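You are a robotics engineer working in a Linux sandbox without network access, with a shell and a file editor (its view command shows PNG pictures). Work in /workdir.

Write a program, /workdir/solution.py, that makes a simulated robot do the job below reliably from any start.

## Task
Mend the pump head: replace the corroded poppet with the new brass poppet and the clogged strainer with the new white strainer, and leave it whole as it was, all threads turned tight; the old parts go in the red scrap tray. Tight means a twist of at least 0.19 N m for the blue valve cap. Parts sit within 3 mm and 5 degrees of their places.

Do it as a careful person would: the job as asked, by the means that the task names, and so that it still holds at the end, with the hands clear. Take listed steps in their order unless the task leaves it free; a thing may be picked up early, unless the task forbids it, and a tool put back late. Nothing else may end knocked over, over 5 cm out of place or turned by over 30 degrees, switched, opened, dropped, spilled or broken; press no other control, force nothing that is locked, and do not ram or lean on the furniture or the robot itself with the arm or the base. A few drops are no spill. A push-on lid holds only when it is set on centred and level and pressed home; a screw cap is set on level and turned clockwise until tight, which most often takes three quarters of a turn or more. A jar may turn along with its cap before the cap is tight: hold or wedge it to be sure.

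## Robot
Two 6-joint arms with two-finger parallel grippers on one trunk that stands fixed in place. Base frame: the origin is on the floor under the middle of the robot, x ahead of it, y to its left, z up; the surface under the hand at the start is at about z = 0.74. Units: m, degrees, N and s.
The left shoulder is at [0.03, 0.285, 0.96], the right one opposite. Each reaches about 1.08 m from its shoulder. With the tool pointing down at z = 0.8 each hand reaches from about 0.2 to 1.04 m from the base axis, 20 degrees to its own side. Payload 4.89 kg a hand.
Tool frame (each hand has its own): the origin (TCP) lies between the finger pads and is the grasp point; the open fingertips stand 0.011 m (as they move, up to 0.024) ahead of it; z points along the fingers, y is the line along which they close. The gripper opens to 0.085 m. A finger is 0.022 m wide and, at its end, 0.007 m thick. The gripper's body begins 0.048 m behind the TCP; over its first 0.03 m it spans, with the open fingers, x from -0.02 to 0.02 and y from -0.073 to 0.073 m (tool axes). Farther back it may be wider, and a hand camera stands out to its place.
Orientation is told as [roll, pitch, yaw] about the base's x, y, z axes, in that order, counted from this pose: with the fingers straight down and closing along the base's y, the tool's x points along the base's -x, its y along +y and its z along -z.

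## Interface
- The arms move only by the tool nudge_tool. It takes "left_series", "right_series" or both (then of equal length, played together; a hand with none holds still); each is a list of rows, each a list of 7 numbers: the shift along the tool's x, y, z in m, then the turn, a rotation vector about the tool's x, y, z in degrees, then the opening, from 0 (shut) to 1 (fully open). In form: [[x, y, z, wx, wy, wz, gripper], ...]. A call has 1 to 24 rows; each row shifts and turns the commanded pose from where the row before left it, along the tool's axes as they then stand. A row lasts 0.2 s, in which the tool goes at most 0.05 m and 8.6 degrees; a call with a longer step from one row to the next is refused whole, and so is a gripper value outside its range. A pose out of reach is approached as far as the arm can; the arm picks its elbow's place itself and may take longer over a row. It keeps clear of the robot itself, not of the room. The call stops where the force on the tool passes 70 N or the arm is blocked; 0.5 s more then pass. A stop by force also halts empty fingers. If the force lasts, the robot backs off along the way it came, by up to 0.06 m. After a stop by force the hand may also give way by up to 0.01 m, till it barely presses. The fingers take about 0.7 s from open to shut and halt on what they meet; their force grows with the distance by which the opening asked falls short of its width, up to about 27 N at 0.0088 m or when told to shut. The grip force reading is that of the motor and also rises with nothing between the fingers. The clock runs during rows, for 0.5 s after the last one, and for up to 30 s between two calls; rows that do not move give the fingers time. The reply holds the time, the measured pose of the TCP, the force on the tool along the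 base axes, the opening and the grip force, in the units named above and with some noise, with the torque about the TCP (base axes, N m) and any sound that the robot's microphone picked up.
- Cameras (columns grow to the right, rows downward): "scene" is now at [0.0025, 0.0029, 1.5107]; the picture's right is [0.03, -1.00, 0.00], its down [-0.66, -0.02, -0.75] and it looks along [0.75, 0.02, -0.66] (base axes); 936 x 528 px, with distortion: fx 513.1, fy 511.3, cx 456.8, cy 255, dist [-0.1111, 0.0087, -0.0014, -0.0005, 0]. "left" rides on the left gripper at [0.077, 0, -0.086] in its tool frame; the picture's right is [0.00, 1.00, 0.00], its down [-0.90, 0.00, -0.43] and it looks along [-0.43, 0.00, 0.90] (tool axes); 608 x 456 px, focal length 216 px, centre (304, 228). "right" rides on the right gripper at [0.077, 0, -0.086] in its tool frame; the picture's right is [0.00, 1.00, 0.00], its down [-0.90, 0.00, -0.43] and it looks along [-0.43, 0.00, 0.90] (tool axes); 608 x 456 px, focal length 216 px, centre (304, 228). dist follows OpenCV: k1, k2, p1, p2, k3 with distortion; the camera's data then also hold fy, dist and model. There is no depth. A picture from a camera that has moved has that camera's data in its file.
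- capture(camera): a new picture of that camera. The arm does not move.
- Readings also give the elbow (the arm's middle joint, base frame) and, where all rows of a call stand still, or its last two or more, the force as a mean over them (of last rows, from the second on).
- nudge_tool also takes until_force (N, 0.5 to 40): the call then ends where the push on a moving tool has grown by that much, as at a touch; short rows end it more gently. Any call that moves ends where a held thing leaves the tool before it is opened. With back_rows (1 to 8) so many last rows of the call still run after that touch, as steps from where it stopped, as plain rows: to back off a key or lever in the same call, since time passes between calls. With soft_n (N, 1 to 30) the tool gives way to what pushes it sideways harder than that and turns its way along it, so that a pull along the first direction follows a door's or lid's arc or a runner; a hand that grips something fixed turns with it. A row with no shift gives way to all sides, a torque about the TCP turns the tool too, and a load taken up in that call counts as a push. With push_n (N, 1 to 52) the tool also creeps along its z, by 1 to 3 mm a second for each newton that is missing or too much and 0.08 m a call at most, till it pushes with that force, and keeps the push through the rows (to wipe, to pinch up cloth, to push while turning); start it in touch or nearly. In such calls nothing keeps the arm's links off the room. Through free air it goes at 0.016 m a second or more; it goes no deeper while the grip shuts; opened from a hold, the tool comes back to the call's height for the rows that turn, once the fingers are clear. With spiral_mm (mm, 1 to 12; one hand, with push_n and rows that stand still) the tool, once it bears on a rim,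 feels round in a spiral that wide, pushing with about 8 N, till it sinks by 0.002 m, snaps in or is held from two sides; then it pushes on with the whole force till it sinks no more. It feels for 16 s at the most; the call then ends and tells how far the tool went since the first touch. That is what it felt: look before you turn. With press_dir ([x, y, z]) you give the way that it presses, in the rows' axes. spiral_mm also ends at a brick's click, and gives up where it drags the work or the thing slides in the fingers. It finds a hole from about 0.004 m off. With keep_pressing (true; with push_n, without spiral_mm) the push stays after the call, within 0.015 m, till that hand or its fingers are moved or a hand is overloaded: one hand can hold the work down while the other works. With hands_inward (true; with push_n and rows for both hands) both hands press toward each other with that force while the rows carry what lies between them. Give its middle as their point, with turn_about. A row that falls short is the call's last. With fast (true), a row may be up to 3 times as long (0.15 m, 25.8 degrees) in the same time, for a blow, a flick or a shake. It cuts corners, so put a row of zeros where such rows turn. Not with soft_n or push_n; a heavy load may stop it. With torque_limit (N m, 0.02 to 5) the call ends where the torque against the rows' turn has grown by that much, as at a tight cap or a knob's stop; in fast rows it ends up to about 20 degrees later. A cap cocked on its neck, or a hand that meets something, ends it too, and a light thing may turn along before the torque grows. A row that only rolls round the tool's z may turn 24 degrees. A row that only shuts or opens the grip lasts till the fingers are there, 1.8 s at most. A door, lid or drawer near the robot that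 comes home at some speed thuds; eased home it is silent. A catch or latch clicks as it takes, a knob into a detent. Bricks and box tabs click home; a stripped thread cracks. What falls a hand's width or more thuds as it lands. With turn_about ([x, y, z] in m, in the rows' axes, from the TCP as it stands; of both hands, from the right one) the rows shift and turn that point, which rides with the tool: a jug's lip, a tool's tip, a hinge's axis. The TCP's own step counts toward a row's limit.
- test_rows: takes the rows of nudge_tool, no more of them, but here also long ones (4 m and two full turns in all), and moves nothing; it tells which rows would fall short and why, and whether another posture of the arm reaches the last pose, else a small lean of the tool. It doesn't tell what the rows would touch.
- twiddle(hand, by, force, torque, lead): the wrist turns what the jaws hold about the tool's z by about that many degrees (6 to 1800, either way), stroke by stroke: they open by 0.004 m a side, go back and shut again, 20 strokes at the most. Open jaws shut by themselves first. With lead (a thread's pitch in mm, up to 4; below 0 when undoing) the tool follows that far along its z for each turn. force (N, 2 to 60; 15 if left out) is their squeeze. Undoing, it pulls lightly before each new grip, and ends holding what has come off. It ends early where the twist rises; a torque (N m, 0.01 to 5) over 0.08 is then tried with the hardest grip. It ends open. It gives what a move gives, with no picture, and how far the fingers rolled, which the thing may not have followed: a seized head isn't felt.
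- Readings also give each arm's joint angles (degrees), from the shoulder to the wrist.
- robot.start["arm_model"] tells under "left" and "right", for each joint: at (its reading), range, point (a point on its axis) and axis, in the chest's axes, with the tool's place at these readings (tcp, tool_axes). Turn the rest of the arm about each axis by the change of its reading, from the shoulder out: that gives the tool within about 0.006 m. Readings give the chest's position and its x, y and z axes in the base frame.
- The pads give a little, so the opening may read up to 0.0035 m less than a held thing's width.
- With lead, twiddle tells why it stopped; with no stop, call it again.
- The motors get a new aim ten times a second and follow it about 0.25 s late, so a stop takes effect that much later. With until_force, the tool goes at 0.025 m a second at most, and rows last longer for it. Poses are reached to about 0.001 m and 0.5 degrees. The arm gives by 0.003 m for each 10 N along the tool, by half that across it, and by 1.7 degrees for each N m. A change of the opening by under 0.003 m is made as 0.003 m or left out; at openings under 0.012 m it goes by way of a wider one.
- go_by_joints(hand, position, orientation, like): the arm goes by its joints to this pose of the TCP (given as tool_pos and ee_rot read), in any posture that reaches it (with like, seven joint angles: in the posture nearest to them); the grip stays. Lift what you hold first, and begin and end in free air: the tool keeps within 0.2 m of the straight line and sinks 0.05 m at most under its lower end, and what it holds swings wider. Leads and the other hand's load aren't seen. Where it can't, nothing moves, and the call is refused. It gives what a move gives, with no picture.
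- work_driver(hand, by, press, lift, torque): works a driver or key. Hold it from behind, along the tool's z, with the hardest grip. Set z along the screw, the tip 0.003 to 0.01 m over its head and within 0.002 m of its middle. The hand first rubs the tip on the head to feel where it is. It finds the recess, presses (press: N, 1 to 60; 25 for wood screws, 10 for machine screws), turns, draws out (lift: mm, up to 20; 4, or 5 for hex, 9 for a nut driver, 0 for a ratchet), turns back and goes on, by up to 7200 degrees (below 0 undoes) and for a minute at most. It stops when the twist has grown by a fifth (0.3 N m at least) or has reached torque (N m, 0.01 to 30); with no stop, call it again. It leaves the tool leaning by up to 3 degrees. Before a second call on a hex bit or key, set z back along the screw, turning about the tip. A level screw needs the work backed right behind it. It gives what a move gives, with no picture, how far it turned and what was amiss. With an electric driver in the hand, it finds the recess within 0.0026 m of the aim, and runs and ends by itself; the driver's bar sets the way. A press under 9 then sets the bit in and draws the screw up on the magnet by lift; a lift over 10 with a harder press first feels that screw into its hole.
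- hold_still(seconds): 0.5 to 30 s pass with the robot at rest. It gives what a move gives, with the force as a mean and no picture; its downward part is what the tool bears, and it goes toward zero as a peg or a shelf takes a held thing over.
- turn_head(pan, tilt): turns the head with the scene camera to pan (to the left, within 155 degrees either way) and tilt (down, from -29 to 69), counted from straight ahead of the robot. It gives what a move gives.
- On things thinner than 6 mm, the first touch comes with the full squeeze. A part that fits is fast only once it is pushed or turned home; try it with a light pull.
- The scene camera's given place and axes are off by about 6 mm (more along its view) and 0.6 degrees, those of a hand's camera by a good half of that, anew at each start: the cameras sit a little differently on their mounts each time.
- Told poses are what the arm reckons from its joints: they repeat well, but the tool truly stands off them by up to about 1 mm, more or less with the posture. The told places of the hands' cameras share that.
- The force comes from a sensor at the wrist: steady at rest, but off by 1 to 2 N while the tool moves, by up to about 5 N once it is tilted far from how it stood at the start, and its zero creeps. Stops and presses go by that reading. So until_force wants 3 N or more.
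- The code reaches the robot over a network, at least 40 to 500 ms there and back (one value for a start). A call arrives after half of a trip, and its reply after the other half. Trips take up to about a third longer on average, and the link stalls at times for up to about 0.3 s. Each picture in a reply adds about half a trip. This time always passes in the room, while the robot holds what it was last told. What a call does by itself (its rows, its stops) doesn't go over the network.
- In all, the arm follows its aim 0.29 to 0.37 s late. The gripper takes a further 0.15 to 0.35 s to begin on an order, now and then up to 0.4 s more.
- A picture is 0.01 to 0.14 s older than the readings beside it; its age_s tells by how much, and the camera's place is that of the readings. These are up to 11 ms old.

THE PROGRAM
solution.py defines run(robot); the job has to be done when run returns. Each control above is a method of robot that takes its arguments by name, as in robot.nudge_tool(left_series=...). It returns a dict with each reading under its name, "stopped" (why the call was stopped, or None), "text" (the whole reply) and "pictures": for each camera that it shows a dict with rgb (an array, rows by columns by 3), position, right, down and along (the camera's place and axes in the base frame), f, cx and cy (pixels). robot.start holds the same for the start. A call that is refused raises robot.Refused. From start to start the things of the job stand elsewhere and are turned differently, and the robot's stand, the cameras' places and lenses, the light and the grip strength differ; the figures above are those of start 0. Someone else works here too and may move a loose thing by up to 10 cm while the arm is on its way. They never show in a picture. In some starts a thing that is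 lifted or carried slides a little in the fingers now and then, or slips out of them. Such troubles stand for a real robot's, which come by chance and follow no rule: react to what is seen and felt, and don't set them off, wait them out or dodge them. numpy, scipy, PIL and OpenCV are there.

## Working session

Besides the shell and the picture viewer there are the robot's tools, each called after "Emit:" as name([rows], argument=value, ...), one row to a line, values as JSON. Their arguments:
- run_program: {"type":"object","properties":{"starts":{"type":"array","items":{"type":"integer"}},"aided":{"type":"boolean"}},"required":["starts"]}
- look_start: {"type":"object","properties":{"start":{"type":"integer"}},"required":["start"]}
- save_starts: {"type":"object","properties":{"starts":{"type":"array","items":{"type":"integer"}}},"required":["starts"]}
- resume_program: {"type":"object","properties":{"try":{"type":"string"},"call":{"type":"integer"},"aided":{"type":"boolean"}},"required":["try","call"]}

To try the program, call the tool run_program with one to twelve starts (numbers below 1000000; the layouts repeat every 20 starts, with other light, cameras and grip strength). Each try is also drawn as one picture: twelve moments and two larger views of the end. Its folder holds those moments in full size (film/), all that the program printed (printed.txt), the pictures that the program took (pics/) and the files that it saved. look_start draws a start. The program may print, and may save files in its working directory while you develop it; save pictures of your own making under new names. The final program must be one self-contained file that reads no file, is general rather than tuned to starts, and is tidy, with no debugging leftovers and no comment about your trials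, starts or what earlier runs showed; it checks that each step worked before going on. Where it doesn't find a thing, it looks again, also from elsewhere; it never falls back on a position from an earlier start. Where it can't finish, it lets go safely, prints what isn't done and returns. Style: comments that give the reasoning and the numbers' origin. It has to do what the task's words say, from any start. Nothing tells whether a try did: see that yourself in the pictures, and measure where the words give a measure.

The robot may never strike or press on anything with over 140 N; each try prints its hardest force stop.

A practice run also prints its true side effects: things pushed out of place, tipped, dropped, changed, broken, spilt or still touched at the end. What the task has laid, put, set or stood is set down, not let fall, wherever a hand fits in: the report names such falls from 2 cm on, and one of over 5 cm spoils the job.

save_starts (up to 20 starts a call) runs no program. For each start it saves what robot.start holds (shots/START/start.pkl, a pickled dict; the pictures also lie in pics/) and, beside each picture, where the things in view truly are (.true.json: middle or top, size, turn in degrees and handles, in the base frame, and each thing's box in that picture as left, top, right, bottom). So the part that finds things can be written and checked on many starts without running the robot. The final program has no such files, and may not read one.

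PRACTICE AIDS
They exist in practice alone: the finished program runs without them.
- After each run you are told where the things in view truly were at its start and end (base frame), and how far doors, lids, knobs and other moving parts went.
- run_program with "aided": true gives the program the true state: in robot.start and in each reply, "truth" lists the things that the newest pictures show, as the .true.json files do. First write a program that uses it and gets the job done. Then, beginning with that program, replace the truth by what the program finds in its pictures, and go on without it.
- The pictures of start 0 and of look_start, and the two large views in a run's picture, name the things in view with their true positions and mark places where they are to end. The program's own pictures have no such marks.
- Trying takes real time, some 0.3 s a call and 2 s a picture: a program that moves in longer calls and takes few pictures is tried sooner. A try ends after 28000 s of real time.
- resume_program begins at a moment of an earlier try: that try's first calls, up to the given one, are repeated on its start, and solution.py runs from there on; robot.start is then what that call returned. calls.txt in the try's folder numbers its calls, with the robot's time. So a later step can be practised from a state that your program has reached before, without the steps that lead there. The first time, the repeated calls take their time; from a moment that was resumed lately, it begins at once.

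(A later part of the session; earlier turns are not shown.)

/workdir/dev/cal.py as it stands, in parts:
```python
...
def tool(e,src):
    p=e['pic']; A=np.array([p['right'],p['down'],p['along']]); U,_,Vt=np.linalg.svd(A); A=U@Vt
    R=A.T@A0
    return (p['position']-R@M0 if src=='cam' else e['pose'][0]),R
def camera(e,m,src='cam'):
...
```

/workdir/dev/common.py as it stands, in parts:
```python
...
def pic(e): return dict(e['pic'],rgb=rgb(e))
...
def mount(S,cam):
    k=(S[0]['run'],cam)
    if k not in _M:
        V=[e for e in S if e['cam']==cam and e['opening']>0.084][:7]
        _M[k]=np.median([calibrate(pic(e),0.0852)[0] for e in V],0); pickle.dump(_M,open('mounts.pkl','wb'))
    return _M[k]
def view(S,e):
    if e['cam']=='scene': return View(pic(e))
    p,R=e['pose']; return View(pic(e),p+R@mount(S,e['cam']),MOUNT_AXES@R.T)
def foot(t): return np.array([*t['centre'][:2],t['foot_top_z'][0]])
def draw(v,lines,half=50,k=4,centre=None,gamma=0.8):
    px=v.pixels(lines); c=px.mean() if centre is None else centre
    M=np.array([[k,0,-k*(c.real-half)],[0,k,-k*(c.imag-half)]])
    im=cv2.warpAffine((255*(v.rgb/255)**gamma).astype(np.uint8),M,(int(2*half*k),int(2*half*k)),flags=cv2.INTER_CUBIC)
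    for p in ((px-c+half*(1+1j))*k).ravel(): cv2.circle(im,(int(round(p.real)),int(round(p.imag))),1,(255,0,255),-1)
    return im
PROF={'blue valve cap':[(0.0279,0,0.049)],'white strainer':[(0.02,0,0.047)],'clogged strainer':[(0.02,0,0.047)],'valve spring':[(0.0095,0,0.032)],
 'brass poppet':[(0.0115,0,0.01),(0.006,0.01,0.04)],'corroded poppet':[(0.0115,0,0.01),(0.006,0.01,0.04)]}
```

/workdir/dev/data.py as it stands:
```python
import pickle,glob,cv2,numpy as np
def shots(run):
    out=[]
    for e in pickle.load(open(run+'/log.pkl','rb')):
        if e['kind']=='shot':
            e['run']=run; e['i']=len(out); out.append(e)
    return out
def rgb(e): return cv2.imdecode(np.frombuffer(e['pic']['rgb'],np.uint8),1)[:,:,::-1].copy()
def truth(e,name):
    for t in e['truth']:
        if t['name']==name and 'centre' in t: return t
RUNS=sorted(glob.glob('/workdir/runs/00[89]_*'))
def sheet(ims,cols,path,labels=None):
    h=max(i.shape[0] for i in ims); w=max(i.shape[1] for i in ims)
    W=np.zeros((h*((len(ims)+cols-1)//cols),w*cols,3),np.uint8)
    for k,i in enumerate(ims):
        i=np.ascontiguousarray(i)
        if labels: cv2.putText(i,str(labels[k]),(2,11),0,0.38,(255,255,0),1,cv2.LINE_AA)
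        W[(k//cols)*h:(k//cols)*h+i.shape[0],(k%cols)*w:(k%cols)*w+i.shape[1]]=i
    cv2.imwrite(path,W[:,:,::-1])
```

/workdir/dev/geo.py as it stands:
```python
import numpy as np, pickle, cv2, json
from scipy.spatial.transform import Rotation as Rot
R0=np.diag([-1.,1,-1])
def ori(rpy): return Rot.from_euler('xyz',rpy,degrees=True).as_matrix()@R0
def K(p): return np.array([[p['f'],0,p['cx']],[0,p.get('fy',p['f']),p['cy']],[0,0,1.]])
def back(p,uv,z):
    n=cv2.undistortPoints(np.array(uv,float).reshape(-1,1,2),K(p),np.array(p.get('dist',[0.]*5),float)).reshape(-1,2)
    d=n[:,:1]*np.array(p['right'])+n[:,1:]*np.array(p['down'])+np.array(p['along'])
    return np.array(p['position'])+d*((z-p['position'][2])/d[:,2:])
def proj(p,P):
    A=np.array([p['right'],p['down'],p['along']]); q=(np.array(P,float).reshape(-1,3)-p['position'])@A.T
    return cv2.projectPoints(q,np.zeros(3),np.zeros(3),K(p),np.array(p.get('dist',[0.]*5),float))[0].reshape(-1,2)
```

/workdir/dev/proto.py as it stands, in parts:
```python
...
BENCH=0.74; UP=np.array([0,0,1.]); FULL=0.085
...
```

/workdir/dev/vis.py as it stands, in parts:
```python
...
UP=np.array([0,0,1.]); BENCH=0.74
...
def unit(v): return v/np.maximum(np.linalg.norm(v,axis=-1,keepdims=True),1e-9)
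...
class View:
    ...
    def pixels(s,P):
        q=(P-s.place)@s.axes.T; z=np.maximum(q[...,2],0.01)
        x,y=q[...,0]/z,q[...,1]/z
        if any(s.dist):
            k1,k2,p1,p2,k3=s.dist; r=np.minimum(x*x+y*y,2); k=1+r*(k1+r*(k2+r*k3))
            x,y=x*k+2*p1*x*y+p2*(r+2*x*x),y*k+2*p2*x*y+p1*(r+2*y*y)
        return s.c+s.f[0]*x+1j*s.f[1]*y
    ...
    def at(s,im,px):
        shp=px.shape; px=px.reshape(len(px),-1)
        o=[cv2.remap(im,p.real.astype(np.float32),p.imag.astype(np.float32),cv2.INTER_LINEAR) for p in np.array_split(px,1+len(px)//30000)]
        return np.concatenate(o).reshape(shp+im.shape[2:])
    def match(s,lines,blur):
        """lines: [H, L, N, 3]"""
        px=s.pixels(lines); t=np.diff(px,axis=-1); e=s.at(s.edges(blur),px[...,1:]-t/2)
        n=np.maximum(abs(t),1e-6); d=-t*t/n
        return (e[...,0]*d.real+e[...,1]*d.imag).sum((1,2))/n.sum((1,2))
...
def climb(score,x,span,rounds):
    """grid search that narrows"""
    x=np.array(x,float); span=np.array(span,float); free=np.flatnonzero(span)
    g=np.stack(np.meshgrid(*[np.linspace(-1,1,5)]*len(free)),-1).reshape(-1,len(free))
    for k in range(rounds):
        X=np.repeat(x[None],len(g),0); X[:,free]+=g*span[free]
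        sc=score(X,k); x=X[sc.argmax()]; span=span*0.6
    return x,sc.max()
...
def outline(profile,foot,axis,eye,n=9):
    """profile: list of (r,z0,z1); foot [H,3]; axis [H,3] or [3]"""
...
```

View /workdir/pics/a.png

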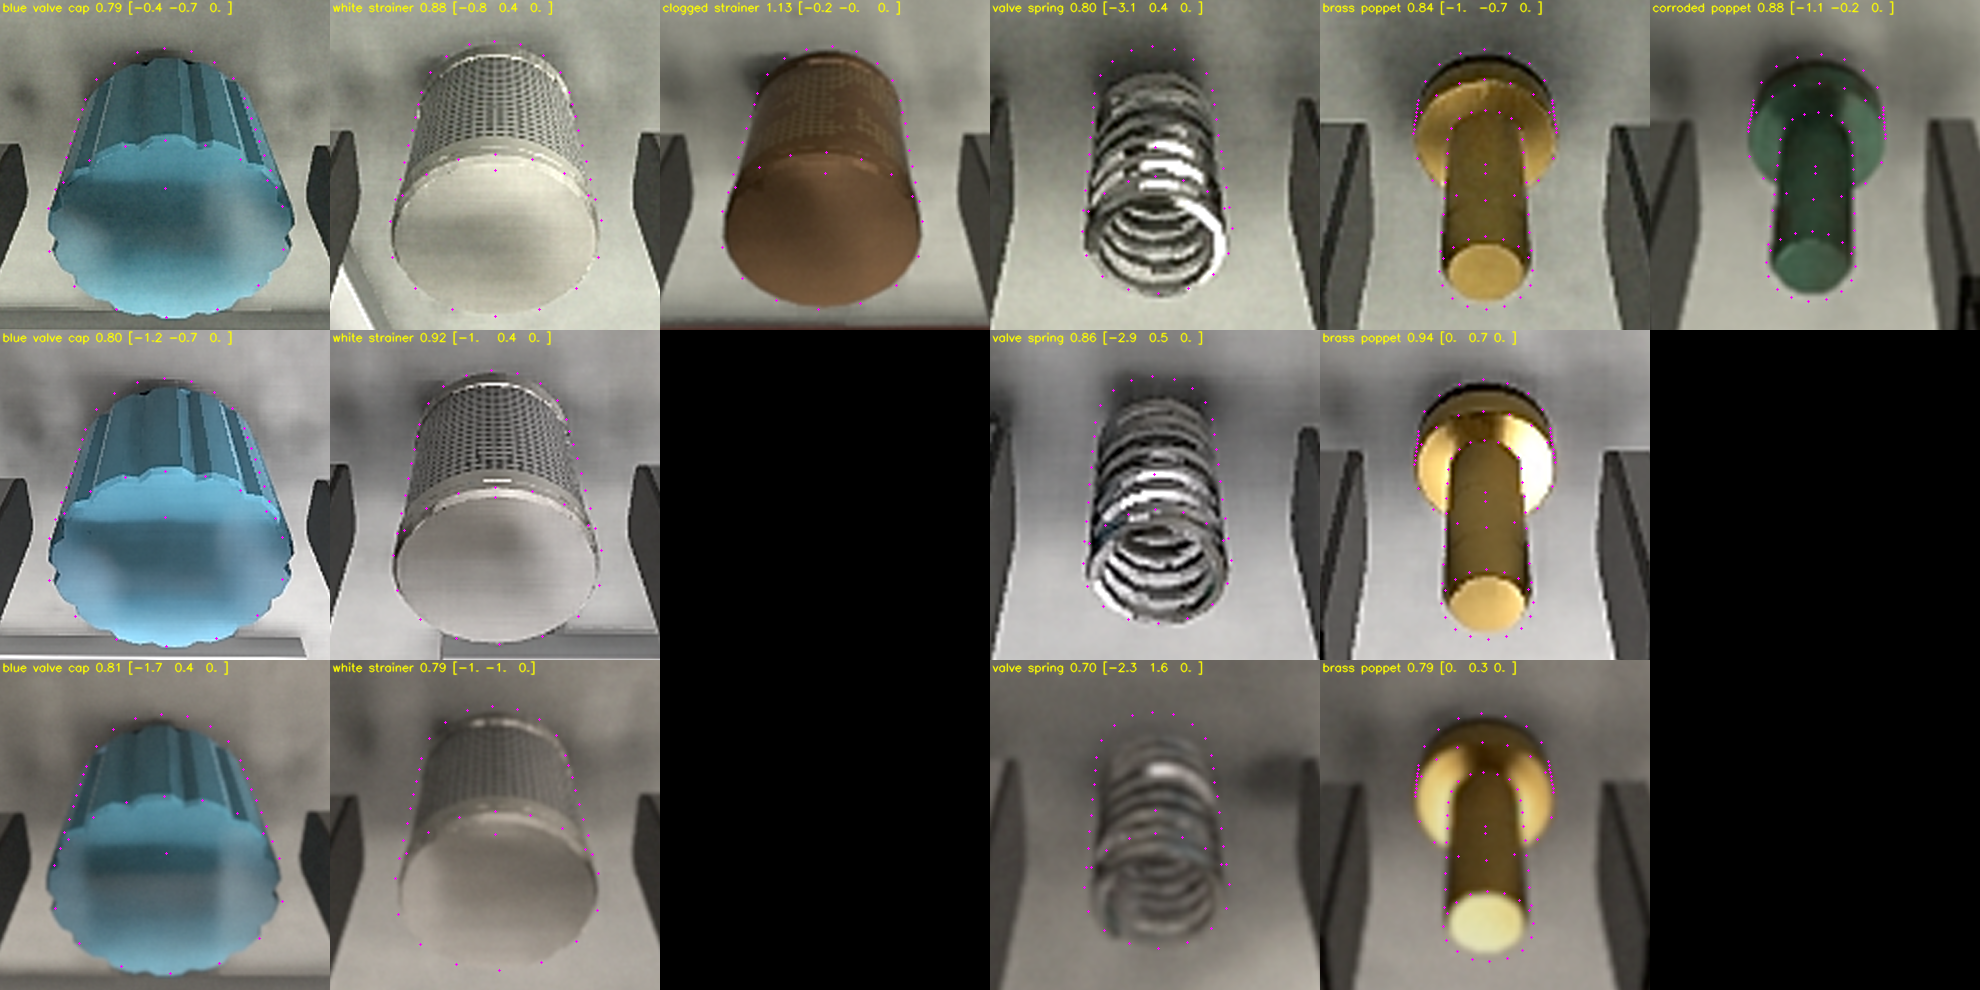

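```bash
cd /workdir/dev; cat > t3.py <<'E'
from common import *
import collections
def inside(profile,foot,axis,eye):
    w=eye-foot; u=unit(w-(w@axis)*axis); v=np.cross(axis,u)
    return np.array([foot+z*axis+r*(np.cos(a)*u+np.sin(a)*v) for r,z0,z1 in profile for z in np.linspace(z0,z1,5)[1:-1] for a in(-0.7,0,0.7)]+[foot+profile[-1][2]*axis+0.5*profile[-1][0]*(np.cos(a)*u+np.sin(a)*v) for a in np.arange(6)*1.05])
D=collections.defaultdict(list)
def white(v):
    g=np.stack(np.meshgrid(np.arange(0.62,0.95,0.01),np.arange(-0.45,0.45,0.02),[0.74]),-1).reshape(-1,1,3)
    c=v.at(v.rgb,v.pixels(g))[:,0]; c=c[c.min(1)>50]; 
    L=np.log(c+8); return np.median(L-L.mean(1,keepdims=True),0)+np.median(L.mean(1))
for r in RUNS:
    S=shots(r)
    for e in S:
        if e['tag'] not in('hover','around','left','survey','left_pump','hover_pump'): continue
        v=view(S,e); w=white(v); L=np.log(cv2.GaussianBlur(v.rgb,(0,0),0.8)+8)-w.astype(np.float32)
        for name in PROF:
            t=truth(e,name)
            if not t or t['tilt']>5 or (e['cam']!='scene' and name!=e['part']) or (e['cam']=='scene' and t['foot_top_z'][0]>0.743 and 'cap' not in name): continue
            f=foot(t)
            if e['cam']=='scene':
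                f,sc=climb(lambda X,k:v.match(outline(PROF[name],X,UP,v.place),1.),f,[0.02,0.02,0],6)
                if sc<0.7: continue
            c=v.at(L,v.pixels(inside(PROF[name],f,UP,v.place))[None])[0]
            D[name,e['cam']=='scene'].append(np.median(np.c_[c[:,0]-c[:,1],c[:,2]-c[:,1],c.mean(1)],0))
np.set_printoptions(precision=2,suppress=True,linewidth=200)
for k in sorted(D):
    d=np.array(D[k]); print(k,len(d),'R-G',np.percentile(d[:,0],[0,5,50,95,100]),'B-G',np.percentile(d[:,1],[0,5,50,95,100]),'L',np.percentile(d[:,2],[0,50,100]))
E
time python t3.py
```

```text
('blue valve cap', False) 44 R-G [-0.52 -0.5  -0.37 -0.28 -0.27] B-G [0.13 0.13 0.15 0.18 0.18] L [-0.96 -0.7  -0.39]
('blue valve cap', True) 61 R-G [-0.57 -0.56 -0.5  -0.4  -0.39] B-G [0.14 0.16 0.18 0.19 0.2 ] L [-0.99 -0.71 -0.46]
('brass poppet', False) 42 R-G [0.05 0.08 0.18 0.22 0.23] B-G [-0.82 -0.8  -0.57 -0.28 -0.19] L [-1.29 -0.83 -0.21]
('brass poppet', True) 13 R-G [0.13 0.14 0.15 0.17 0.17] B-G [-0.46 -0.45 -0.42 -0.37 -0.37] L [-0.84 -0.64 -0.52]
('clogged strainer', False) 46 R-G [0.11 0.12 0.2  0.64 0.73] B-G [-0.33 -0.33 -0.3  -0.2  -0.16] L [-1.37 -1.   -0.71]
('clogged strainer', True) 5 R-G [0.29 0.29 0.31 0.31 0.31] B-G [-0.35 -0.35 -0.35 -0.33 -0.33] L [-1.2  -1.13 -1.02]
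('corroded poppet', False) 47 R-G [-0.37 -0.31 -0.25 -0.03  0.  ] B-G [-0.32 -0.29 -0.19 -0.17 -0.16] L [-1.51 -0.88 -0.63]
('corroded poppet', True) 2 R-G [-0.22 -0.22 -0.2  -0.19 -0.18] B-G [-0.17 -0.17 -0.17 -0.16 -0.16] L [-0.82 -0.81 -0.8 ]
('valve spring', False) 68 R-G [-0.1  -0.05  0.01  0.05  0.08] B-G [-0.23 -0.09 -0.    0.02  0.02] L [-1.01 -0.33  0.11]
('valve spring', True) 4 R-G [0.01 0.01 0.02 0.02 0.02] B-G [0.   0.   0.   0.01 0.01] L [-0.41 -0.39 -0.27]
('white strainer', False) 49 R-G [-0.07 -0.06  0.01  0.02  0.02] B-G [-0.03 -0.02 -0.01  0.    0.01] L [-0.69 -0.34 -0.03]
('white strainer', True) 55 R-G [-0.03 -0.02  0.01  0.02  0.02] B-G [-0.02 -0.01 -0.    0.01  0.02] L [-0.72 -0.41  0.51]
real	0m35.152s
user	0m34.559s
sys	0m0.859s
```

```bash
cd /workdir/dev; cat > vis.py <<'E'
import numpy as np, cv2
from scipy.spatial.transform import Rotation as Rot
UP=np.array([0,0,1.]); BENCH=0.74
MOUNT=np.array([0.077,0,-0.0864])
def unit(v): return v/np.maximum(np.linalg.norm(v,axis=-1,keepdims=True),1e-9)
def grid(*axes): return np.stack(np.meshgrid(*axes),-1).reshape(-1,len(axes))
_a=unit(np.array([-0.4313,0,0.9022]))
MOUNT_AXES=np.array([[0,1,0],np.cross(_a,[0,1,0]),_a])
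EPS=12.
class View:
    def __init__(s,pic,place=None,axes=None):
        s.rgb=pic['rgb'].astype(np.float32)
        s.place=np.array(pic['position'] if place is None else place,float)
        s.axes=np.array([pic['right'],pic['down'],pic['along']]) if axes is None else axes
        s.f=(pic['f'],pic.get('fy',pic['f'])); s.c=complex(pic['cx']-0.5,pic['cy']-0.5)
        s.dist=pic.get('dist',[0]*5); s._e={}
        log=np.log(cv2.GaussianBlur(s.rgb,(0,0),0.8)+8)
        tint=log[...,[0,2]]-log[...,[1]]
        px=s.pixels(grid(np.arange(0.6,1.0,0.01),np.arange(-0.5,0.5,0.01),[BENCH]))[:,None]
        lit=s.at(s.rgb,px).min(2)[:,0]>45
        s.tint=tint-(np.median(s.at(tint,px)[lit,0],0) if lit.sum()>50 else 0)
    def pixels(s,P):
        q=(P-s.place)@s.axes.T; z=np.maximum(q[...,2],0.01)
        x,y=q[...,0]/z,q[...,1]/z
        if any(s.dist):
            k1,k2,p1,p2,k3=s.dist; r=np.minimum(x*x+y*y,2); k=1+r*(k1+r*(k2+r*k3))
            x,y=x*k+2*p1*x*y+p2*(r+2*x*x),y*k+2*p2*x*y+p1*(r+2*y*y)
        return s.c+s.f[0]*x+1j*s.f[1]*y
    def edges(s,blur):
        if blur not in s._e:
            im=cv2.GaussianBlur(s.rgb,(0,0),blur)
            g=(cv2.Scharr(im,-1,1,0)+1j*cv2.Scharr(im,-1,0,1))/32
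            power=cv2.GaussianBlur((abs(g)**2).sum(2),(0,0),1+1.5*blur)
            e=(g*g).sum(2)/(power+EPS/blur**2)
            e=e/np.sqrt(np.maximum(abs(e),1e-6))
            s._e[blur]=np.dstack([e.real,e.imag]).astype(np.float32)
        return s._e[blur]
    def at(s,im,px):
        shp=px.shape; px=px.reshape(len(px),-1)
        o=[cv2.remap(im,p.real.astype(np.float32),p.imag.astype(np.float32),cv2.INTER_LINEAR) for p in np.array_split(px,1+len(px)//30000)]
        return np.concatenate(o).reshape(shp+im.shape[2:])
    def match(s,lines,blur):
        """lines: [H, L, N, 3]"""
        px=s.pixels(lines); t=np.diff(px,axis=-1); e=s.at(s.edges(blur),px[...,1:]-t/2)
        n=np.maximum(abs(t),1e-6); d=-t*t/n
        return (e[...,0]*d.real+e[...,1]*d.imag).sum((1,2))/n.sum((1,2))
    def likeness(s,points,tint,spread):
        c=s.at(s.tint,s.pixels(points))
        return np.exp(-0.5*(((c-tint)/spread)**2).sum(-1)).mean(1)
def climb(score,x,span,rounds):
    """grid search that narrows"""
    x=np.array(x,float); span=np.array(span,float); free=np.flatnonzero(span)
    g=grid(*[np.linspace(-1,1,5)]*len(free))
    for k in range(rounds):
        X=np.repeat(x[None],len(g),0); X[:,free]+=g*span[free]
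        sc=score(X,k); x=X[sc.argmax()]; span=span*0.6
    return x,sc.max()
def seg(a,b,n=9): return np.linspace(a,b,n)
def tips(opening):
    y=opening/2; L=[]
    for k in(-1,1):
        L+=[seg((0.011,k*(y+0.007),0.001),(0.011,k*(y+0.007),0.006)),
            seg((TX,k*(y+0.001),TZ),(TX,k*(y+0.006),TZ)),
            seg((0.007,k*y,0.011),(-0.007,k*y,0.011)),
            seg((-0.011,k*y,0.007),(-0.011,k*y,-0.007)),seg((-0.011,k*y,-0.007),(-0.011,k*y,-0.02))]
    return np.array(L)
TX,TZ=0.0098,0.0098
def calibrate(pic,opening):
    v=View(pic,MOUNT,MOUNT_AXES); T=tips(opening)
    f=lambda X,b: v.match(T[None]-(X@RAY)[:,None,None],b)
    g=grid(*[np.arange(-0.009,0.0091,0.001)]*2,np.arange(-0.009,0.0091,0.003))
    x=g[f(g,1.5).argmax()]
    x,sc=climb(lambda X,k:f(X,1.0),x,[0.001,0.001,0.003],8)
    return MOUNT+x@RAY,sc
_r=unit(np.array([0,0,0.005])-MOUNT); RAY=np.array([[0,1,0],np.cross(_r,[0,1,0]),_r])
class Shape:
    def __init__(s,profile,tint,spread,coils=()):
        s.profile,s.tint,s.spread,s.coils=profile,np.array(tint),np.array(spread),coils
        s.height=profile[-1][2]; s.radius=profile[0][0]
    def frame(s,foot,axis,eye):
        axis=np.broadcast_to(axis,foot.shape)
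        w=eye-foot; h=(w*axis).sum(1); w=w-h[:,None]*axis; d=np.linalg.norm(w,axis=1); u=unit(w); v=np.cross(axis,u)
        def pts(r,z,ang):
            return foot[:,None]+(r*np.cos(ang))[...,None]*u[:,None]+(r*np.sin(ang))[...,None]*v[:,None]+np.asarray(z)[...,None]*axis[:,None]
        return pts,d[:,None],h[:,None]
    def outline(s,foot,axis,eye,n=9):
        pts,d,h=s.frame(foot,axis,eye); t=np.linspace(-1,1,n); L=[]
        for r,z0,z1 in s.profile:
            a=np.arccos(r/np.maximum(d,r))
            for z,seen in((z0,h<z0),(z1,h>z1)):
                L+=[pts(r,z,a*t),pts(r,z,np.pi+(np.pi-a)*t*seen)]
            L+=[pts(r,np.linspace(z0,z1,n),k*a+0*t) for k in(-1,1)]
        L+=[pts(r,z,0.8*a*t) for z in s.coils]
        return np.stack(L,1)
    def skin(s,foot,axis,eye):
        pts,d,h=s.frame(foot,axis,eye)
        return np.concatenate([pts(r,z,np.array([-0.7,0,0.7])) for r,z0,z1 in s.profile for z in np.linspace(z0,z1,5)[1:-1]],1)
    def score(s,v,foot,axis,blur,n=9):
        return v.match(s.outline(foot,axis,v.place,n),blur)*v.likeness(s.skin(foot,axis,v.place),s.tint,s.spread)**0.5
POP=[(0.0115,0,0.009),(0.0058,0.011,0.0395)]
SH={'blue valve cap':Shape([(0.0279,0.001,0.049)],(-0.42,0.16),(0.22,0.12)),
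 'white strainer':Shape([(0.0197,0.0005,0.0465)],(0,0),(0.1,0.1)),
 'clogged strainer':Shape([(0.0197,0.0005,0.0465)],(0.25,-0.3),(0.2,0.14)),
 'valve spring':Shape([(0.0092,0.001,0.031)],(0,0),(0.1,0.1),(0.01,0.02)),
 'brass poppet':Shape(POP,(0.17,-0.55),(0.14,0.28)),
 'corroded poppet':Shape(POP,(-0.25,-0.2),(0.15,0.12))}
def search(v,sh,feet,keep=4):
    mid=(feet+UP*sh.height/2)[:,None]; px=v.pixels(mid)[:,0]; H,W=v.rgb.shape[:2]
    ok=(px.real>0)&(px.real<W)&(px.imag>0)&(px.imag<H)&(v.likeness(mid,sh.tint,sh.spread)>0.1)
    feet=feet[ok]; out=[]
    if not len(feet): return out
    sc=np.concatenate([sh.score(v,f,UP,1.5,5) for f in np.array_split(feet,1+len(feet)//4000)])
    for k in range(keep):
        i=sc.argmax()
        if sc[i]<0.2: break
        x,s=climb(lambda X,k:sh.score(v,X,UP,1.0),feet[i],[0.003,0.003,0],6); out.append((s,x))
        sc[np.linalg.norm(feet-feet[i],axis=1)<0.015]=0
    return sorted(out,key=lambda o:-o[0])
E
cat > t4.py <<'E'
from common import *
import sys
res=[]
for r in RUNS[int(sys.argv[1])::2]:
    S=shots(r); pump=foot(truth(S[4],'blue valve cap'))
    for e in S:
        if e['tag'] not in('hover','around','left','survey') and e['i']!=3: continue
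        v=view(S,e)
        for name,sh in SH.items():
            t=truth(e,name)
            if not t or t['foot_top_z'][0]>0.742: continue
            if e['tag'] in('hover','around','left') and name!=e['part']: continue
            if e['cam']=='scene' and name!=e['part'] and e['i']>0: continue
            f=foot(t); R=0.13
            g=f*[1,1,0]+grid(np.arange(-R,R,0.003)+0.001,np.arange(-R,R,0.003)+0.001,[BENCH])
            g=g[(abs(g[:,0]-pump[0])>0.058)|(abs(g[:,1]-pump[1])>0.102)]
            t0=time.time(); c=search(v,sh,g); tol=0.03 if e['cam']=='scene' else 0.008
            good=[x for x in c if np.linalg.norm(x[1]-f)<tol]; bad=[x for x in c if np.linalg.norm(x[1]-f)>=tol*1.5+sh.radius]
            res.append(dict(run=r,i=e['i'],tag=e['tag'],name=name,good=good[0] if good else None,bad=bad[0] if bad else None,f=f,R=e['pose'][1] if e['pose'] else np.eye(3),t=time.time()-t0))
pickle.dump(res,open(f'r{sys.argv[1]}.pkl','wb'))
E
cat > t4r.py <<'E'
from common import *
np.set_printoptions(precision=2,suppress=True,linewidth=200)
res=pickle.load(open('r0.pkl','rb'))+pickle.load(open('r1.pkl','rb'))
for tag in('survey','calib','hover','around','left'):
    for name in SH:
        q=[x for x in res if x['tag']==tag and x['name']==name]
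        if not q: continue
        g=np.array([x['good'][0] if x['good'] else 0 for x in q]); b=np.array([x['bad'][0] if x['bad'] else 0 for x in q])
        err=np.array([(x['good'][1]-x['f'])@x['R']*1000 for x in q if x['good']])
        print(f'{tag:7}{name:17}',len(q),'good',np.sort(g)[:3],round(np.median(g),2),'bad',np.sort(b)[-3:],'wrong',(b>g).sum(),'err',err[:,:2].mean(0),err[:,:2].std(0),'t',round(np.mean([x['t'] for x in q]),2))
E
export OMP_NUM_THREADS=1; time (python t4.py 0 & python t4.py 1; wait); python t4r.py
```

```text
survey blue valve cap    11 good [0.   0.   1.11] 1.19 bad [0.4  0.55 0.63] wrong 2 err [2.33 0.74] [6.48 5.39] t 0.46
survey white strainer    28 good [0.   0.77 0.79] 1.03 bad [0.53 0.54 0.59] wrong 1 err [1.45 0.69] [8.43 5.72] t 0.55
survey clogged strainer  5 good [1.13 1.18 1.2 ] 1.2 bad [0.   0.   0.29] wrong 0 err [-1.99 -4.29] [10.05  2.66] t 0.45
survey valve spring      12 good [0.   0.36 0.41] 0.49 bad [0.44 0.49 0.57] wrong 4 err [-7.42  0.35] [8.09 5.42] t 0.58
survey brass poppet      25 good [0.42 0.42 0.49] 0.6 bad [0 0 0] wrong 0 err [2.11 0.86] [8.59 5.14] t 0.27
survey corroded poppet   5 good [0.44 0.54 0.6 ] 0.6 bad [0 0 0] wrong 0 err [ 1.26 -5.27] [12.53  3.16] t 0.36
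calib  white strainer    11 good [0.   0.74 0.89] 1.12 bad [0.55 0.57 0.58] wrong 1 err [ 0.14 -0.01] [1.25 1.83] t 0.38
calib  brass poppet      11 good [0.67 0.69 0.7 ] 0.78 bad [0 0 0] wrong 0 err [-0.36  0.2 ] [0.64 1.22] t 0.06
hover  blue valve cap    11 good [0.8  0.81 0.81] 0.85 bad [0.12 0.15 0.16] wrong 0 err [ 0.18 -0.13] [0.67 0.77] t 0.27
hover  white strainer    17 good [0.91 0.96 1.04] 1.14 bad [0.67 0.67 0.71] wrong 0 err [-0.03  0.34] [0.65 0.73] t 0.37
hover  clogged strainer  5 good [0.91 1.04 1.05] 1.05 bad [0.   0.   0.21] wrong 0 err [ 0.46 -0.13] [0.36 0.32] t 0.2
hover  valve spring      12 good [0. 0. 0.] 0.58 bad [0.63 0.64 0.69] wrong 6 err [1.4 0.2] [3.15 1.2 ] t 0.41
hover  brass poppet      14 good [0.75 0.76 0.79] 0.81 bad [0.   0.   0.17] wrong 0 err [-0.59 -0.01] [0.66 0.58] t 0.19
hover  corroded poppet   5 good [0.79 0.8  0.8 ] 0.8 bad [0 0 0] wrong 0 err [-0.29 -0.17] [0.28 0.17] t 0.18
around blue valve cap    11 good [0.53 0.66 0.69] 0.73 bad [0.24 0.33 0.34] wrong 0 err [ 0.27 -0.73] [1.84 1.43] t 0.26
around white strainer    16 good [0.59 0.81 0.82] 0.92 bad [0.43 0.45 0.51] wrong 0 err [ 0.51 -0.13] [1.42 0.68] t 0.37
around clogged strainer  4 good [1.07 1.09 1.11] 1.1 bad [0.27 0.31 0.31] wrong 0 err [0.59 0.05] [0.53 0.13] t 0.25
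around valve spring      12 good [0.58 0.69 0.71] 0.75 bad [0.49 0.51 0.51] wrong 0 err [ 2.04 -0.2 ] [1.84 0.7 ] t 0.39
around brass poppet      14 good [0.71 0.73 0.75] 0.77 bad [0 0 0] wrong 0 err [-0.37 -0.08] [0.63 0.57] t 0.2
around corroded poppet   5 good [0.71 0.77 0.77] 0.77 bad [0 0 0] wrong 0 err [-0.02 -0.16] [0.46 0.09] t 0.2
left   blue valve cap    11 good [0.74 0.81 0.82] 0.86 bad [0.05 0.15 0.25] wrong 0 err [ 0.26 -0.27] [0.63 0.83] t 0.26
left   white strainer    5 good [0.96 1.01 1.11] 1.11 bad [0.6  0.6  0.62] wrong 0 err [-0.12  0.24] [0.93 0.57] t 0.38
left   clogged strainer  4 good [1.12 1.12 1.13] 1.13 bad [0 0 0] wrong 0 err [ 0.11 -0.55] [0.14 0.82] t 0.19
left   valve spring      11 good [0. 0. 0.] 0.0 bad [0.52 0.54 0.56] wrong 7 err [-0.17 -0.02] [0.35 0.96] t 0.43
left   brass poppet      3 good [0.73 0.75 0.81] 0.75 bad [0 0 0] wrong 0 err [-0.5   0.11] [0.98 0.16] t 0.21
left   corroded poppet   4 good [0.67 0.81 0.85] 0.83 bad [0 0 0] wrong 0 err [-0.6  -0.62] [0.46 0.77] t 0.19
real	0m58.520s
user	1m39.062s
sys	0m1.950s
```

```bash
cd /workdir/dev; cat > t5.py <<'E'
from common import *
res=pickle.load(open('r0.pkl','rb'))+pickle.load(open('r1.pkl','rb'))
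ims=[];lab=[];cache={}
def S_(r):
    if r not in cache: cache[r]=shots(r)
    return cache[r]
sel=[x for tag in('hover','around','survey') for x in res if x['name']=='valve spring' and x['tag']==tag]+[x for x in res if x['name']!='valve spring' and not x['good']]
for x in sel:
    S=S_(x['run']); v=view(S,S[x['i']]); sh=SH[x['name']]
    half={'hover':28,'around':45,'survey':20,'calib':28}[x['tag']]
    ims.append(draw(v,sh.outline(x['f'][None],UP,v.place,3)[:,2:3,:1],half,82/half,centre=v.pixels(x['f']+UP*0.016))); lab.append(f"{x['run'][-2:]} {x['tag']} {x['good'][0] if x['good'] else 0:.2f}")
sheet(ims,12,'/workdir/pics/a.png',lab)
E
python t5.py
```

```text
(no output)
```

View /workdir/pics/a.png

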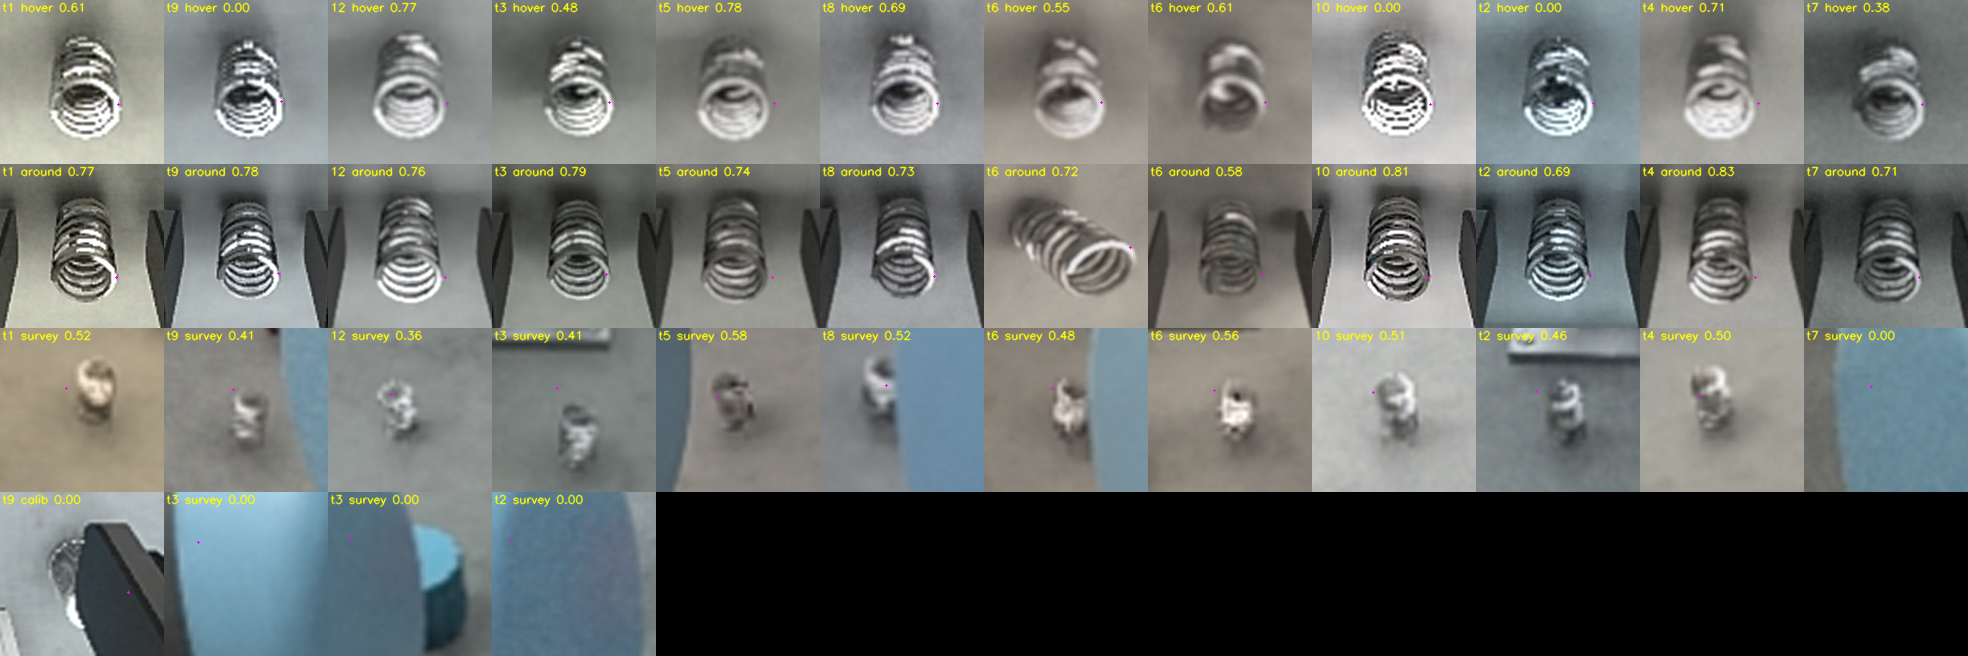

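```bash
cd /workdir/dev; cat > t6.py <<'E'
from common import *
import sys
np.set_printoptions(precision=2,suppress=True,linewidth=200)
if not os.path.exists('spring.pkl'):
    out=[]
    for r in RUNS:
        S=shots(r); pump=foot(truth(S[4],'blue valve cap'))
        for e in S:
            t=truth(e,'valve spring')
            if not t or t['foot_top_z'][0]>0.742: continue
            if e['part']!='valve spring' and e['tag'] not in('empty',): continue
            if e['tag'] not in('hover','around','left','survey','empty'): continue
            out.append((e,None if e['cam']=='scene' else mount(S,e['cam']),pump))
    pickle.dump(out,open('spring.pkl','wb'))
D=pickle.load(open('spring.pkl','rb'))
def vw(e,m):
    if m is None: return View(pic(e))
    p,R=e['pose']; return View(pic(e),p+R@m,MOUNT_AXES@R.T)
def busy(v):
    if not hasattr(v,'b'):
        g=v.rgb.mean(2); im=cv2.GaussianBlur(g,(0,0),0.8)
        d=cv2.GaussianBlur((im-cv2.GaussianBlur(g,(0,0),2.0))**2,(0,0),1.2)/(cv2.GaussianBlur(g,(0,0),2.0)+40)**2
        v.b=d/(d+K**2)
    return v.b
K=0.015
def blob(s,v,foot,axis):
    pts,d,h=s.frame(foot,axis,v.place); r=s.radius
    ins=np.concatenate([pts(0.7*r,z,np.arange(6)*np.pi/3) for z in np.linspace(0.008,0.031,4)],1)
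    pi=v.pixels(ins); 
    o=v.pixels(np.concatenate([pts(r,z,np.arange(8)*np.pi/4) for z in (0,0.032)],1))
    a,b=v.pixels(foot),v.pixels(foot+axis*s.height); 
    dist=np.linalg.norm(foot-v.place,axis=1); rad=1.25*r*v.f[0]/((foot+axis*0.016-v.place)@v.axes[2])+4
    t=(b-a)/np.maximum(abs(b-a),1e-6); ang=np.exp(1j*np.linspace(-np.pi/2,np.pi/2,7))
    ring=np.c_[b[:,None]+(rad*t)[:,None]*ang,a[:,None]-(rad*t)[:,None]*ang,(a+b)/2+1j*rad*t,(a+b)/2-1j*rad*t]
    return v.at(busy(v),pi).mean(1)-v.at(busy(v),ring).mean(1)
class Sp(Shape):
    def score(s,v,foot,axis,blur,n=9):
        return (WE*v.match(s.outline(foot,axis,v.place,n),blur)+WB*blob(s,v,foot,axis))*v.likeness(s.skin(foot,axis,v.place),s.tint,s.spread)**0.5
sh=Sp([(0.0092,0.001,0.031)],(0,0),(0.1,0.1),(0.01,0.02))
if __name__=='__main__':
  WE,WB=float(sys.argv[1]),float(sys.argv[2]); res=[]
  for e,m,pump in D:
    v=vw(e,m); f=foot(truth(e,'valve spring')); R=0.13
    px=v.pixels(f+UP*0.016)
    if not(0<px.real<v.rgb.shape[1] and 0<px.imag<v.rgb.shape[0]): continue
    g=f*[1,1,0]+grid(np.arange(-R,R,0.003)+0.001,np.arange(-R,R,0.003)+0.001,[BENCH])
    g=g[(abs(g[:,0]-pump[0])>0.058)|(abs(g[:,1]-pump[1])>0.102)]
    c=search(v,sh,g); tol=0.03 if e['cam']=='scene' else 0.008
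    good=[x for x in c if np.linalg.norm(x[1]-f)<tol]; bad=[x for x in c if np.linalg.norm(x[1]-f)>=tol*1.5+sh.radius]
    res.append(dict(tag=e['tag'],good=good[0] if good else None,bad=bad[0] if bad else None,f=f,R=e['pose'][1] if e['pose'] else np.eye(3)))
  for tag in('survey','empty','hover','around','left'):
        q=[x for x in res if x['tag']==tag]
        g=np.array([x['good'][0] if x['good'] else 0 for x in q]); b=np.array([x['bad'][0] if x['bad'] else 0 for x in q])
        err=np.array([(x['good'][1]-x['f'])@x['R']*1000 for x in q if x['good']])
        print(WE,WB,f'{tag:7}',len(q),'good',np.sort(g)[:3],round(np.median(g),2),'bad',np.sort(b)[-3:],'wrong',(b>g).sum(),'err',err[:,:2].mean(0),err[:,:2].std(0))
E
export OMP_NUM_THREADS=1; python t6.py 0 1; python t6.py 0.4 0.8
```

```text
0.0 1.0 survey  12 good [0.   0.52 0.6 ] 0.74 bad [0.5  0.53 0.54] wrong 1 err [-1.44 -0.1 ] [9.76 5.29]
0.0 1.0 empty   11 good [0.65 0.73 0.74] 0.77 bad [0.52 0.6  0.67] wrong 0 err [-0.17  0.29] [1.08 1.24]
0.0 1.0 hover   12 good [0.73 0.81 0.82] 0.84 bad [0.57 0.61 0.61] wrong 0 err [-0.62  0.72] [1.57 1.25]
0.0 1.0 around  12 good [0.78 0.83 0.83] 0.86 bad [0.63 0.64 0.69] wrong 0 err [ 0.76 -0.19] [1.84 0.83]
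0.0 1.0 left    11 good [0.74 0.78 0.82] 0.83 bad [0.57 0.59 0.62] wrong 0 err [-1.24  0.47] [1.38 0.99]
0.4 0.8 survey  12 good [0.   0.57 0.67] 0.72 bad [0.44 0.51 0.59] wrong 1 err [-3.57 -0.09] [10.83  5.26]
0.4 0.8 empty   11 good [0.77 0.86 0.86] 0.87 bad [0.5  0.52 0.56] wrong 0 err [-0.73  1.46] [1.2  1.82]
0.4 0.8 hover   12 good [0.81 0.89 0.9 ] 0.91 bad [0.54 0.54 0.55] wrong 0 err [-0.22  0.44] [0.49 0.93]
0.4 0.8 around  12 good [0.86 0.87 0.92] 0.97 bad [0.59 0.6  0.61] wrong 0 err [ 1.13 -0.15] [1.4  0.73]
0.4 0.8 left    11 good [0.83 0.87 0.89] 0.93 bad [0.53 0.53 0.62] wrong 0 err [-0.17  0.26] [0.36 0.78]
```

```bash
cd /workdir/dev; cat > t7.py <<'E'
from common import *
import t6,collections
np.set_printoptions(precision=2,suppress=True,linewidth=200)
t6.WE,t6.WB=0.4,0.8; SH['valve spring']=t6.sh
D=collections.defaultdict(list)
def fit(S,e,f):
    v=view(S,e); sh=SH[e['part']]
    return climb(lambda X,k:sh.score(v,X,UP,1.0),f,[0.003,0.003,0],9)[0]
for r in RUNS:
    S=shots(r)
    for a,b in zip(S,S[1:]):
        if a['tag']=='down' and b['tag']=='left':
            t=truth(b,b['part'])
            if not t or t['foot_top_z'][0]>0.742: continue
            x=fit(S,b,foot(t)); R=a['pose'][1]
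            D['left-tcp',b['part']].append((x-a['pose'][0])@R*1000)
        if a['tag']=='hover' and b['tag']=='around':
            t=truth(b,b['part']); t0=truth(a,b['part'])
            if not t or not t0 or np.linalg.norm(foot(t)-foot(t0))>0.001: continue
            D['around-hover',b['part']].append((fit(S,b,foot(t))-fit(S,a,foot(t)))@a['pose'][1]*1000)
for k in sorted(D):
    d=np.array(D[k]); print(k,len(d),'x',d[:,0].mean().round(2),d[:,0].std().round(2),'y',d[:,1].mean().round(2),d[:,1].std().round(2),np.round(d[:,1],1))
E
python t7.py
```

```text
('around-hover', 'blue valve cap') 11 x 0.66 0.51 y -0.32 1.2 [-1.5  0.3  1.8 -1.5 -0.4 -0.7  1.5 -1.6 -0.4 -1.7  0.8]
('around-hover', 'brass poppet') 14 x 0.25 0.37 y -0.05 0.29 [-0.2  0.1 -0.1  0.1  0.3 -0.5 -0.6 -0.2  0.3 -0.1 -0.  -0.1  0.5  0. ]
('around-hover', 'clogged strainer') 4 x 0.2 0.38 y 0.3 0.27 [ 0.6 -0.   0.1  0.6]
('around-hover', 'corroded poppet') 4 x 0.29 0.28 y -0.05 0.11 [-0.1 -0.1 -0.1  0.1]
('around-hover', 'valve spring') 11 x 1.24 1.47 y -0.37 0.37 [-0.9 -0.9 -0.5 -0.3 -0.3 -0.1  0.2 -0.   0.1 -0.6 -0.8]
('around-hover', 'white strainer') 16 x 0.29 0.89 y -0.51 0.39 [-0.8 -0.1 -0.7 -0.2 -0.2 -0.7 -0.4 -1.3 -0.9 -0.8 -0.   0.  -0.1 -0.8 -0.4 -0.9]
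('left-tcp', 'blue valve cap') 11 x 0.2 0.56 y -0.05 0.53 [ 0.1 -0.5 -0.4 -0.4  1.1  0.5 -0.2 -0.5 -0.7  0.6  0. ]
('left-tcp', 'brass poppet') 3 x -1.07 0.85 y -0.03 0.17 [ 0.1  0.1 -0.3]
('left-tcp', 'clogged strainer') 4 x -0.1 0.39 y 0.07 0.22 [ 0.3  0.2 -0.1 -0.2]
('left-tcp', 'corroded poppet') 4 x -0.61 0.48 y -0.12 0.25 [-0.1  0.1  0.1 -0.5]
('left-tcp', 'valve spring') 11 x -0.17 0.44 y 0.35 0.25 [ 0.5  0.8  0.1  0.4  0.5  0.3  0.4  0.4 -0.2  0.4  0.3]
('left-tcp', 'white strainer') 5 x 3.08 3.33 y 0.18 0.24 [ 0.4  0.2  0.4 -0.2  0.2]
```

```bash
cd /workdir/dev; cat > t8.py <<'E'
from data import *
from geo import *
import sys
for r in RUNS:
    L=pickle.load(open(r+'/log.pkl','rb')); held=None; ref=None
    for e in L:
        if e['kind']=='shot':
            if e['tag']=='gripped': held=e['part']; hand=e['cam']; ref=None
            if e['tag'] in('left','left_pump','cap_on'): held=None
            if held and e['cam']==hand:
                t=truth(e,held)
                if not t: continue
                p,R=e['pose']; rel=(np.array(t['centre'])-p)@R*1000
                if ref is None: ref=rel; y0=t['yaw']-np.degrees(np.arctan2(-R[0,1],R[1,1])); t0=t['tilt']
                dy=(t['yaw']-np.degrees(np.arctan2(-R[0,1],R[1,1]))-y0+180)%360-180
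                if np.abs(rel-ref).max()>1.4 or abs(dy)>2.5 or (t['tilt']>1 ): print(r[-8:],held,e['tag'],np.round(rel-ref,1),'dyaw',round(dy),'tilt',t['tilt'],'lean',round(np.degrees(np.arccos(-R[2,2]))),'op',e['opening'])
E
python t8.py; grep -n -B12 -A8 "over_pump brass" ../runs/009_start4/printed.txt | cut -c1-220 | head -60
```

```text
_start10 corroded poppet over [-0.3 -0.5  0.5] dyaw -6 tilt 0 lean 0 op 0.012
_start10 corroded poppet down [-0.2  0.3  0.4] dyaw -6 tilt 0 lean 0 op 0.012
9_start2 clogged strainer over [ 0.1 -0.  -2.1] dyaw 7 tilt 0 lean 0 op 0.0396
9_start2 clogged strainer down [-0.4 -0.  -2.5] dyaw 7 tilt 0 lean 0 op 0.0396
9_start2 brass poppet over_pump [-0.3 -0.1  0.4] dyaw -7 tilt 0 lean 0 op 0.0116
9_start2 brass poppet down [-0.3  0.4  0.1] dyaw -8 tilt 0 lean 0 op 0.0116
9_start3 corroded poppet over [ 0.   0.4 -0.3] dyaw 8 tilt 0 lean 0 op 0.012
9_start3 corroded poppet down [0.  0.7 0.1] dyaw 8 tilt 0 lean 0 op 0.012
9_start4 corroded poppet over [-0.9  0.2 19. ] dyaw 0 tilt 1 lean 0 op 0.0119
9_start4 corroded poppet down [-0.3 -0.5 19.5] dyaw 0 tilt 1 lean 0 op 0.0119
9_start4 white strainer down [-1.4 -0.4  0.3] dyaw 0 tilt 0 lean 0 op 0.0396
146-  199.0 right cmd [ 0.711 -0.191  0.84 ] got [0.7115, -0.1923, 0.8413] [0.0, -0.2, 0.0] F [-0.6, -1.1, 0.3] Tz 0.02 op 0.0363 0.1 
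147-SHOT right hover brass poppet vis True ([0.711, -0.191, 0.76], 'tilt', 0, 'yaw', 78.0) rel [ 0.8  1.3 81.3]
148-  200.3 right cmd [ 0.711 -0.191  0.82 ] got [0.7117, -0.1924, 0.8214] [-0.1, -0.1, 0.0] F [-0.3, -0.1, 0.6] Tz -0.01 op 0.0363 0.1 
149-  201.3 right cmd [ 0.7103 -0.1896  0.8186] got [0.7109, -0.1912, 0.8204] [-0.1, -0.1, 0.0] F [-0.2, -0.1, 0.5] Tz 0.02 op 0.0363 0.1 
150-  203.9 right cmd [ 0.7103 -0.1896  0.7786] got [0.7108, -0.1912, 0.7803] [-0.1, -0.1, 0.0] F [0.1, -0.1, 0.3] Tz 0.0 op 0.0363 0.1 
151-SHOT right around brass poppet vis True ([0.711, -0.191, 0.76], 'tilt', 0, 'yaw', 78.0) rel [-0.2  0.2 20.3]
152-  205.5 right cmd [ 0.7103 -0.1896  0.7786] got [0.7108, -0.1912, 0.7803] [-0.1, -0.1, 0.0] F [0.4, 0.0, 0.4] Tz 0.0 op 0.0116 33.3 
153-SHOT right gripped brass poppet vis True ([0.711, -0.19, 0.76], 'tilt', 0, 'yaw', 78.0) rel [-0.2  1.2 20.3]
154-  207.4 right cmd [ 0.7103 -0.1896  0.8286] got [0.7111, -0.1914, 0.8303] [-0.1, -0.1, 0.0] F [-0.1, -0.3, -1.0] Tz 0.01 op 0.0116 33.9 
155-SHOT right lifted brass poppet vis True ([0.711, -0.19, 0.81], 'tilt', 0, 'yaw', 78.0) rel [ 0.1  1.4 20.3]
156-  210.3 right cmd [ 0.84  -0.05   0.914] got [0.8406, -0.0513, 0.9153] [-0.1, -0.1, 0.0] F [-0.6, -0.9, -0.3] Tz -0.01 op 0.0116 33.2 
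157-  211.3 right cmd [ 0.8394 -0.0487  0.9127] got [0.8397, -0.0499, 0.9144] [-0.1, -0.1, 0.0] F [-0.1, -0.5, -0.2] Tz -0.01 op 0.0116 33.8 
158:SHOT right over_pump brass poppet vis True ([0.839, -0.049, 0.894], 'tilt', 0, 'yaw', 78.0) rel [ 0.7  0.9 20.4]
159-  213.8 right cmd [ 0.8394 -0.0487  0.882 ] got [0.8397, -0.0507, 0.8969] [-0.2, -0.1, -0.1] F [0.3, -1.2, 0.7] Tz 0.02 op 0.0116 33.7 ['stopped in row 9 (right hand): the force on the tool changed by as much as was 
160-TOUCH brass poppet 0.0049
161-SHOT right down brass poppet vis True ([0.839, -0.049, 0.877], 'tilt', 0, 'yaw', 78.0) rel [ 0.7  1.8 19.9]
162-  215.3 right cmd [ 0.8397 -0.0507  0.8969] got [0.8396, -0.0506, 0.8971] [-0.1, -0.1, -0.1] F [-0.5, -0.3, 1.0] Tz 0.03 op 0.0363 0.1 
163-  216.8 right cmd [ 0.8397 -0.0507  0.9469] got [0.8399, -0.0504, 0.9474] [-0.1, -0.2, -0.1] F [-0.4, -0.6, 0.1] Tz 0.0 op 0.0363 0.0 
164-SHOT right left_pump brass poppet vis True ([0.84, -0.05, 0.872], 'tilt', 0, 'yaw', 72.0) rel [ 0.2  0.5 75.4]
165-CARRY valve spring pump 0
166-SHOT scene survey valve spring vis True ([0.768, 0.131, 0.756], 'tilt', 0, 'yaw', -90.0) rel None
```

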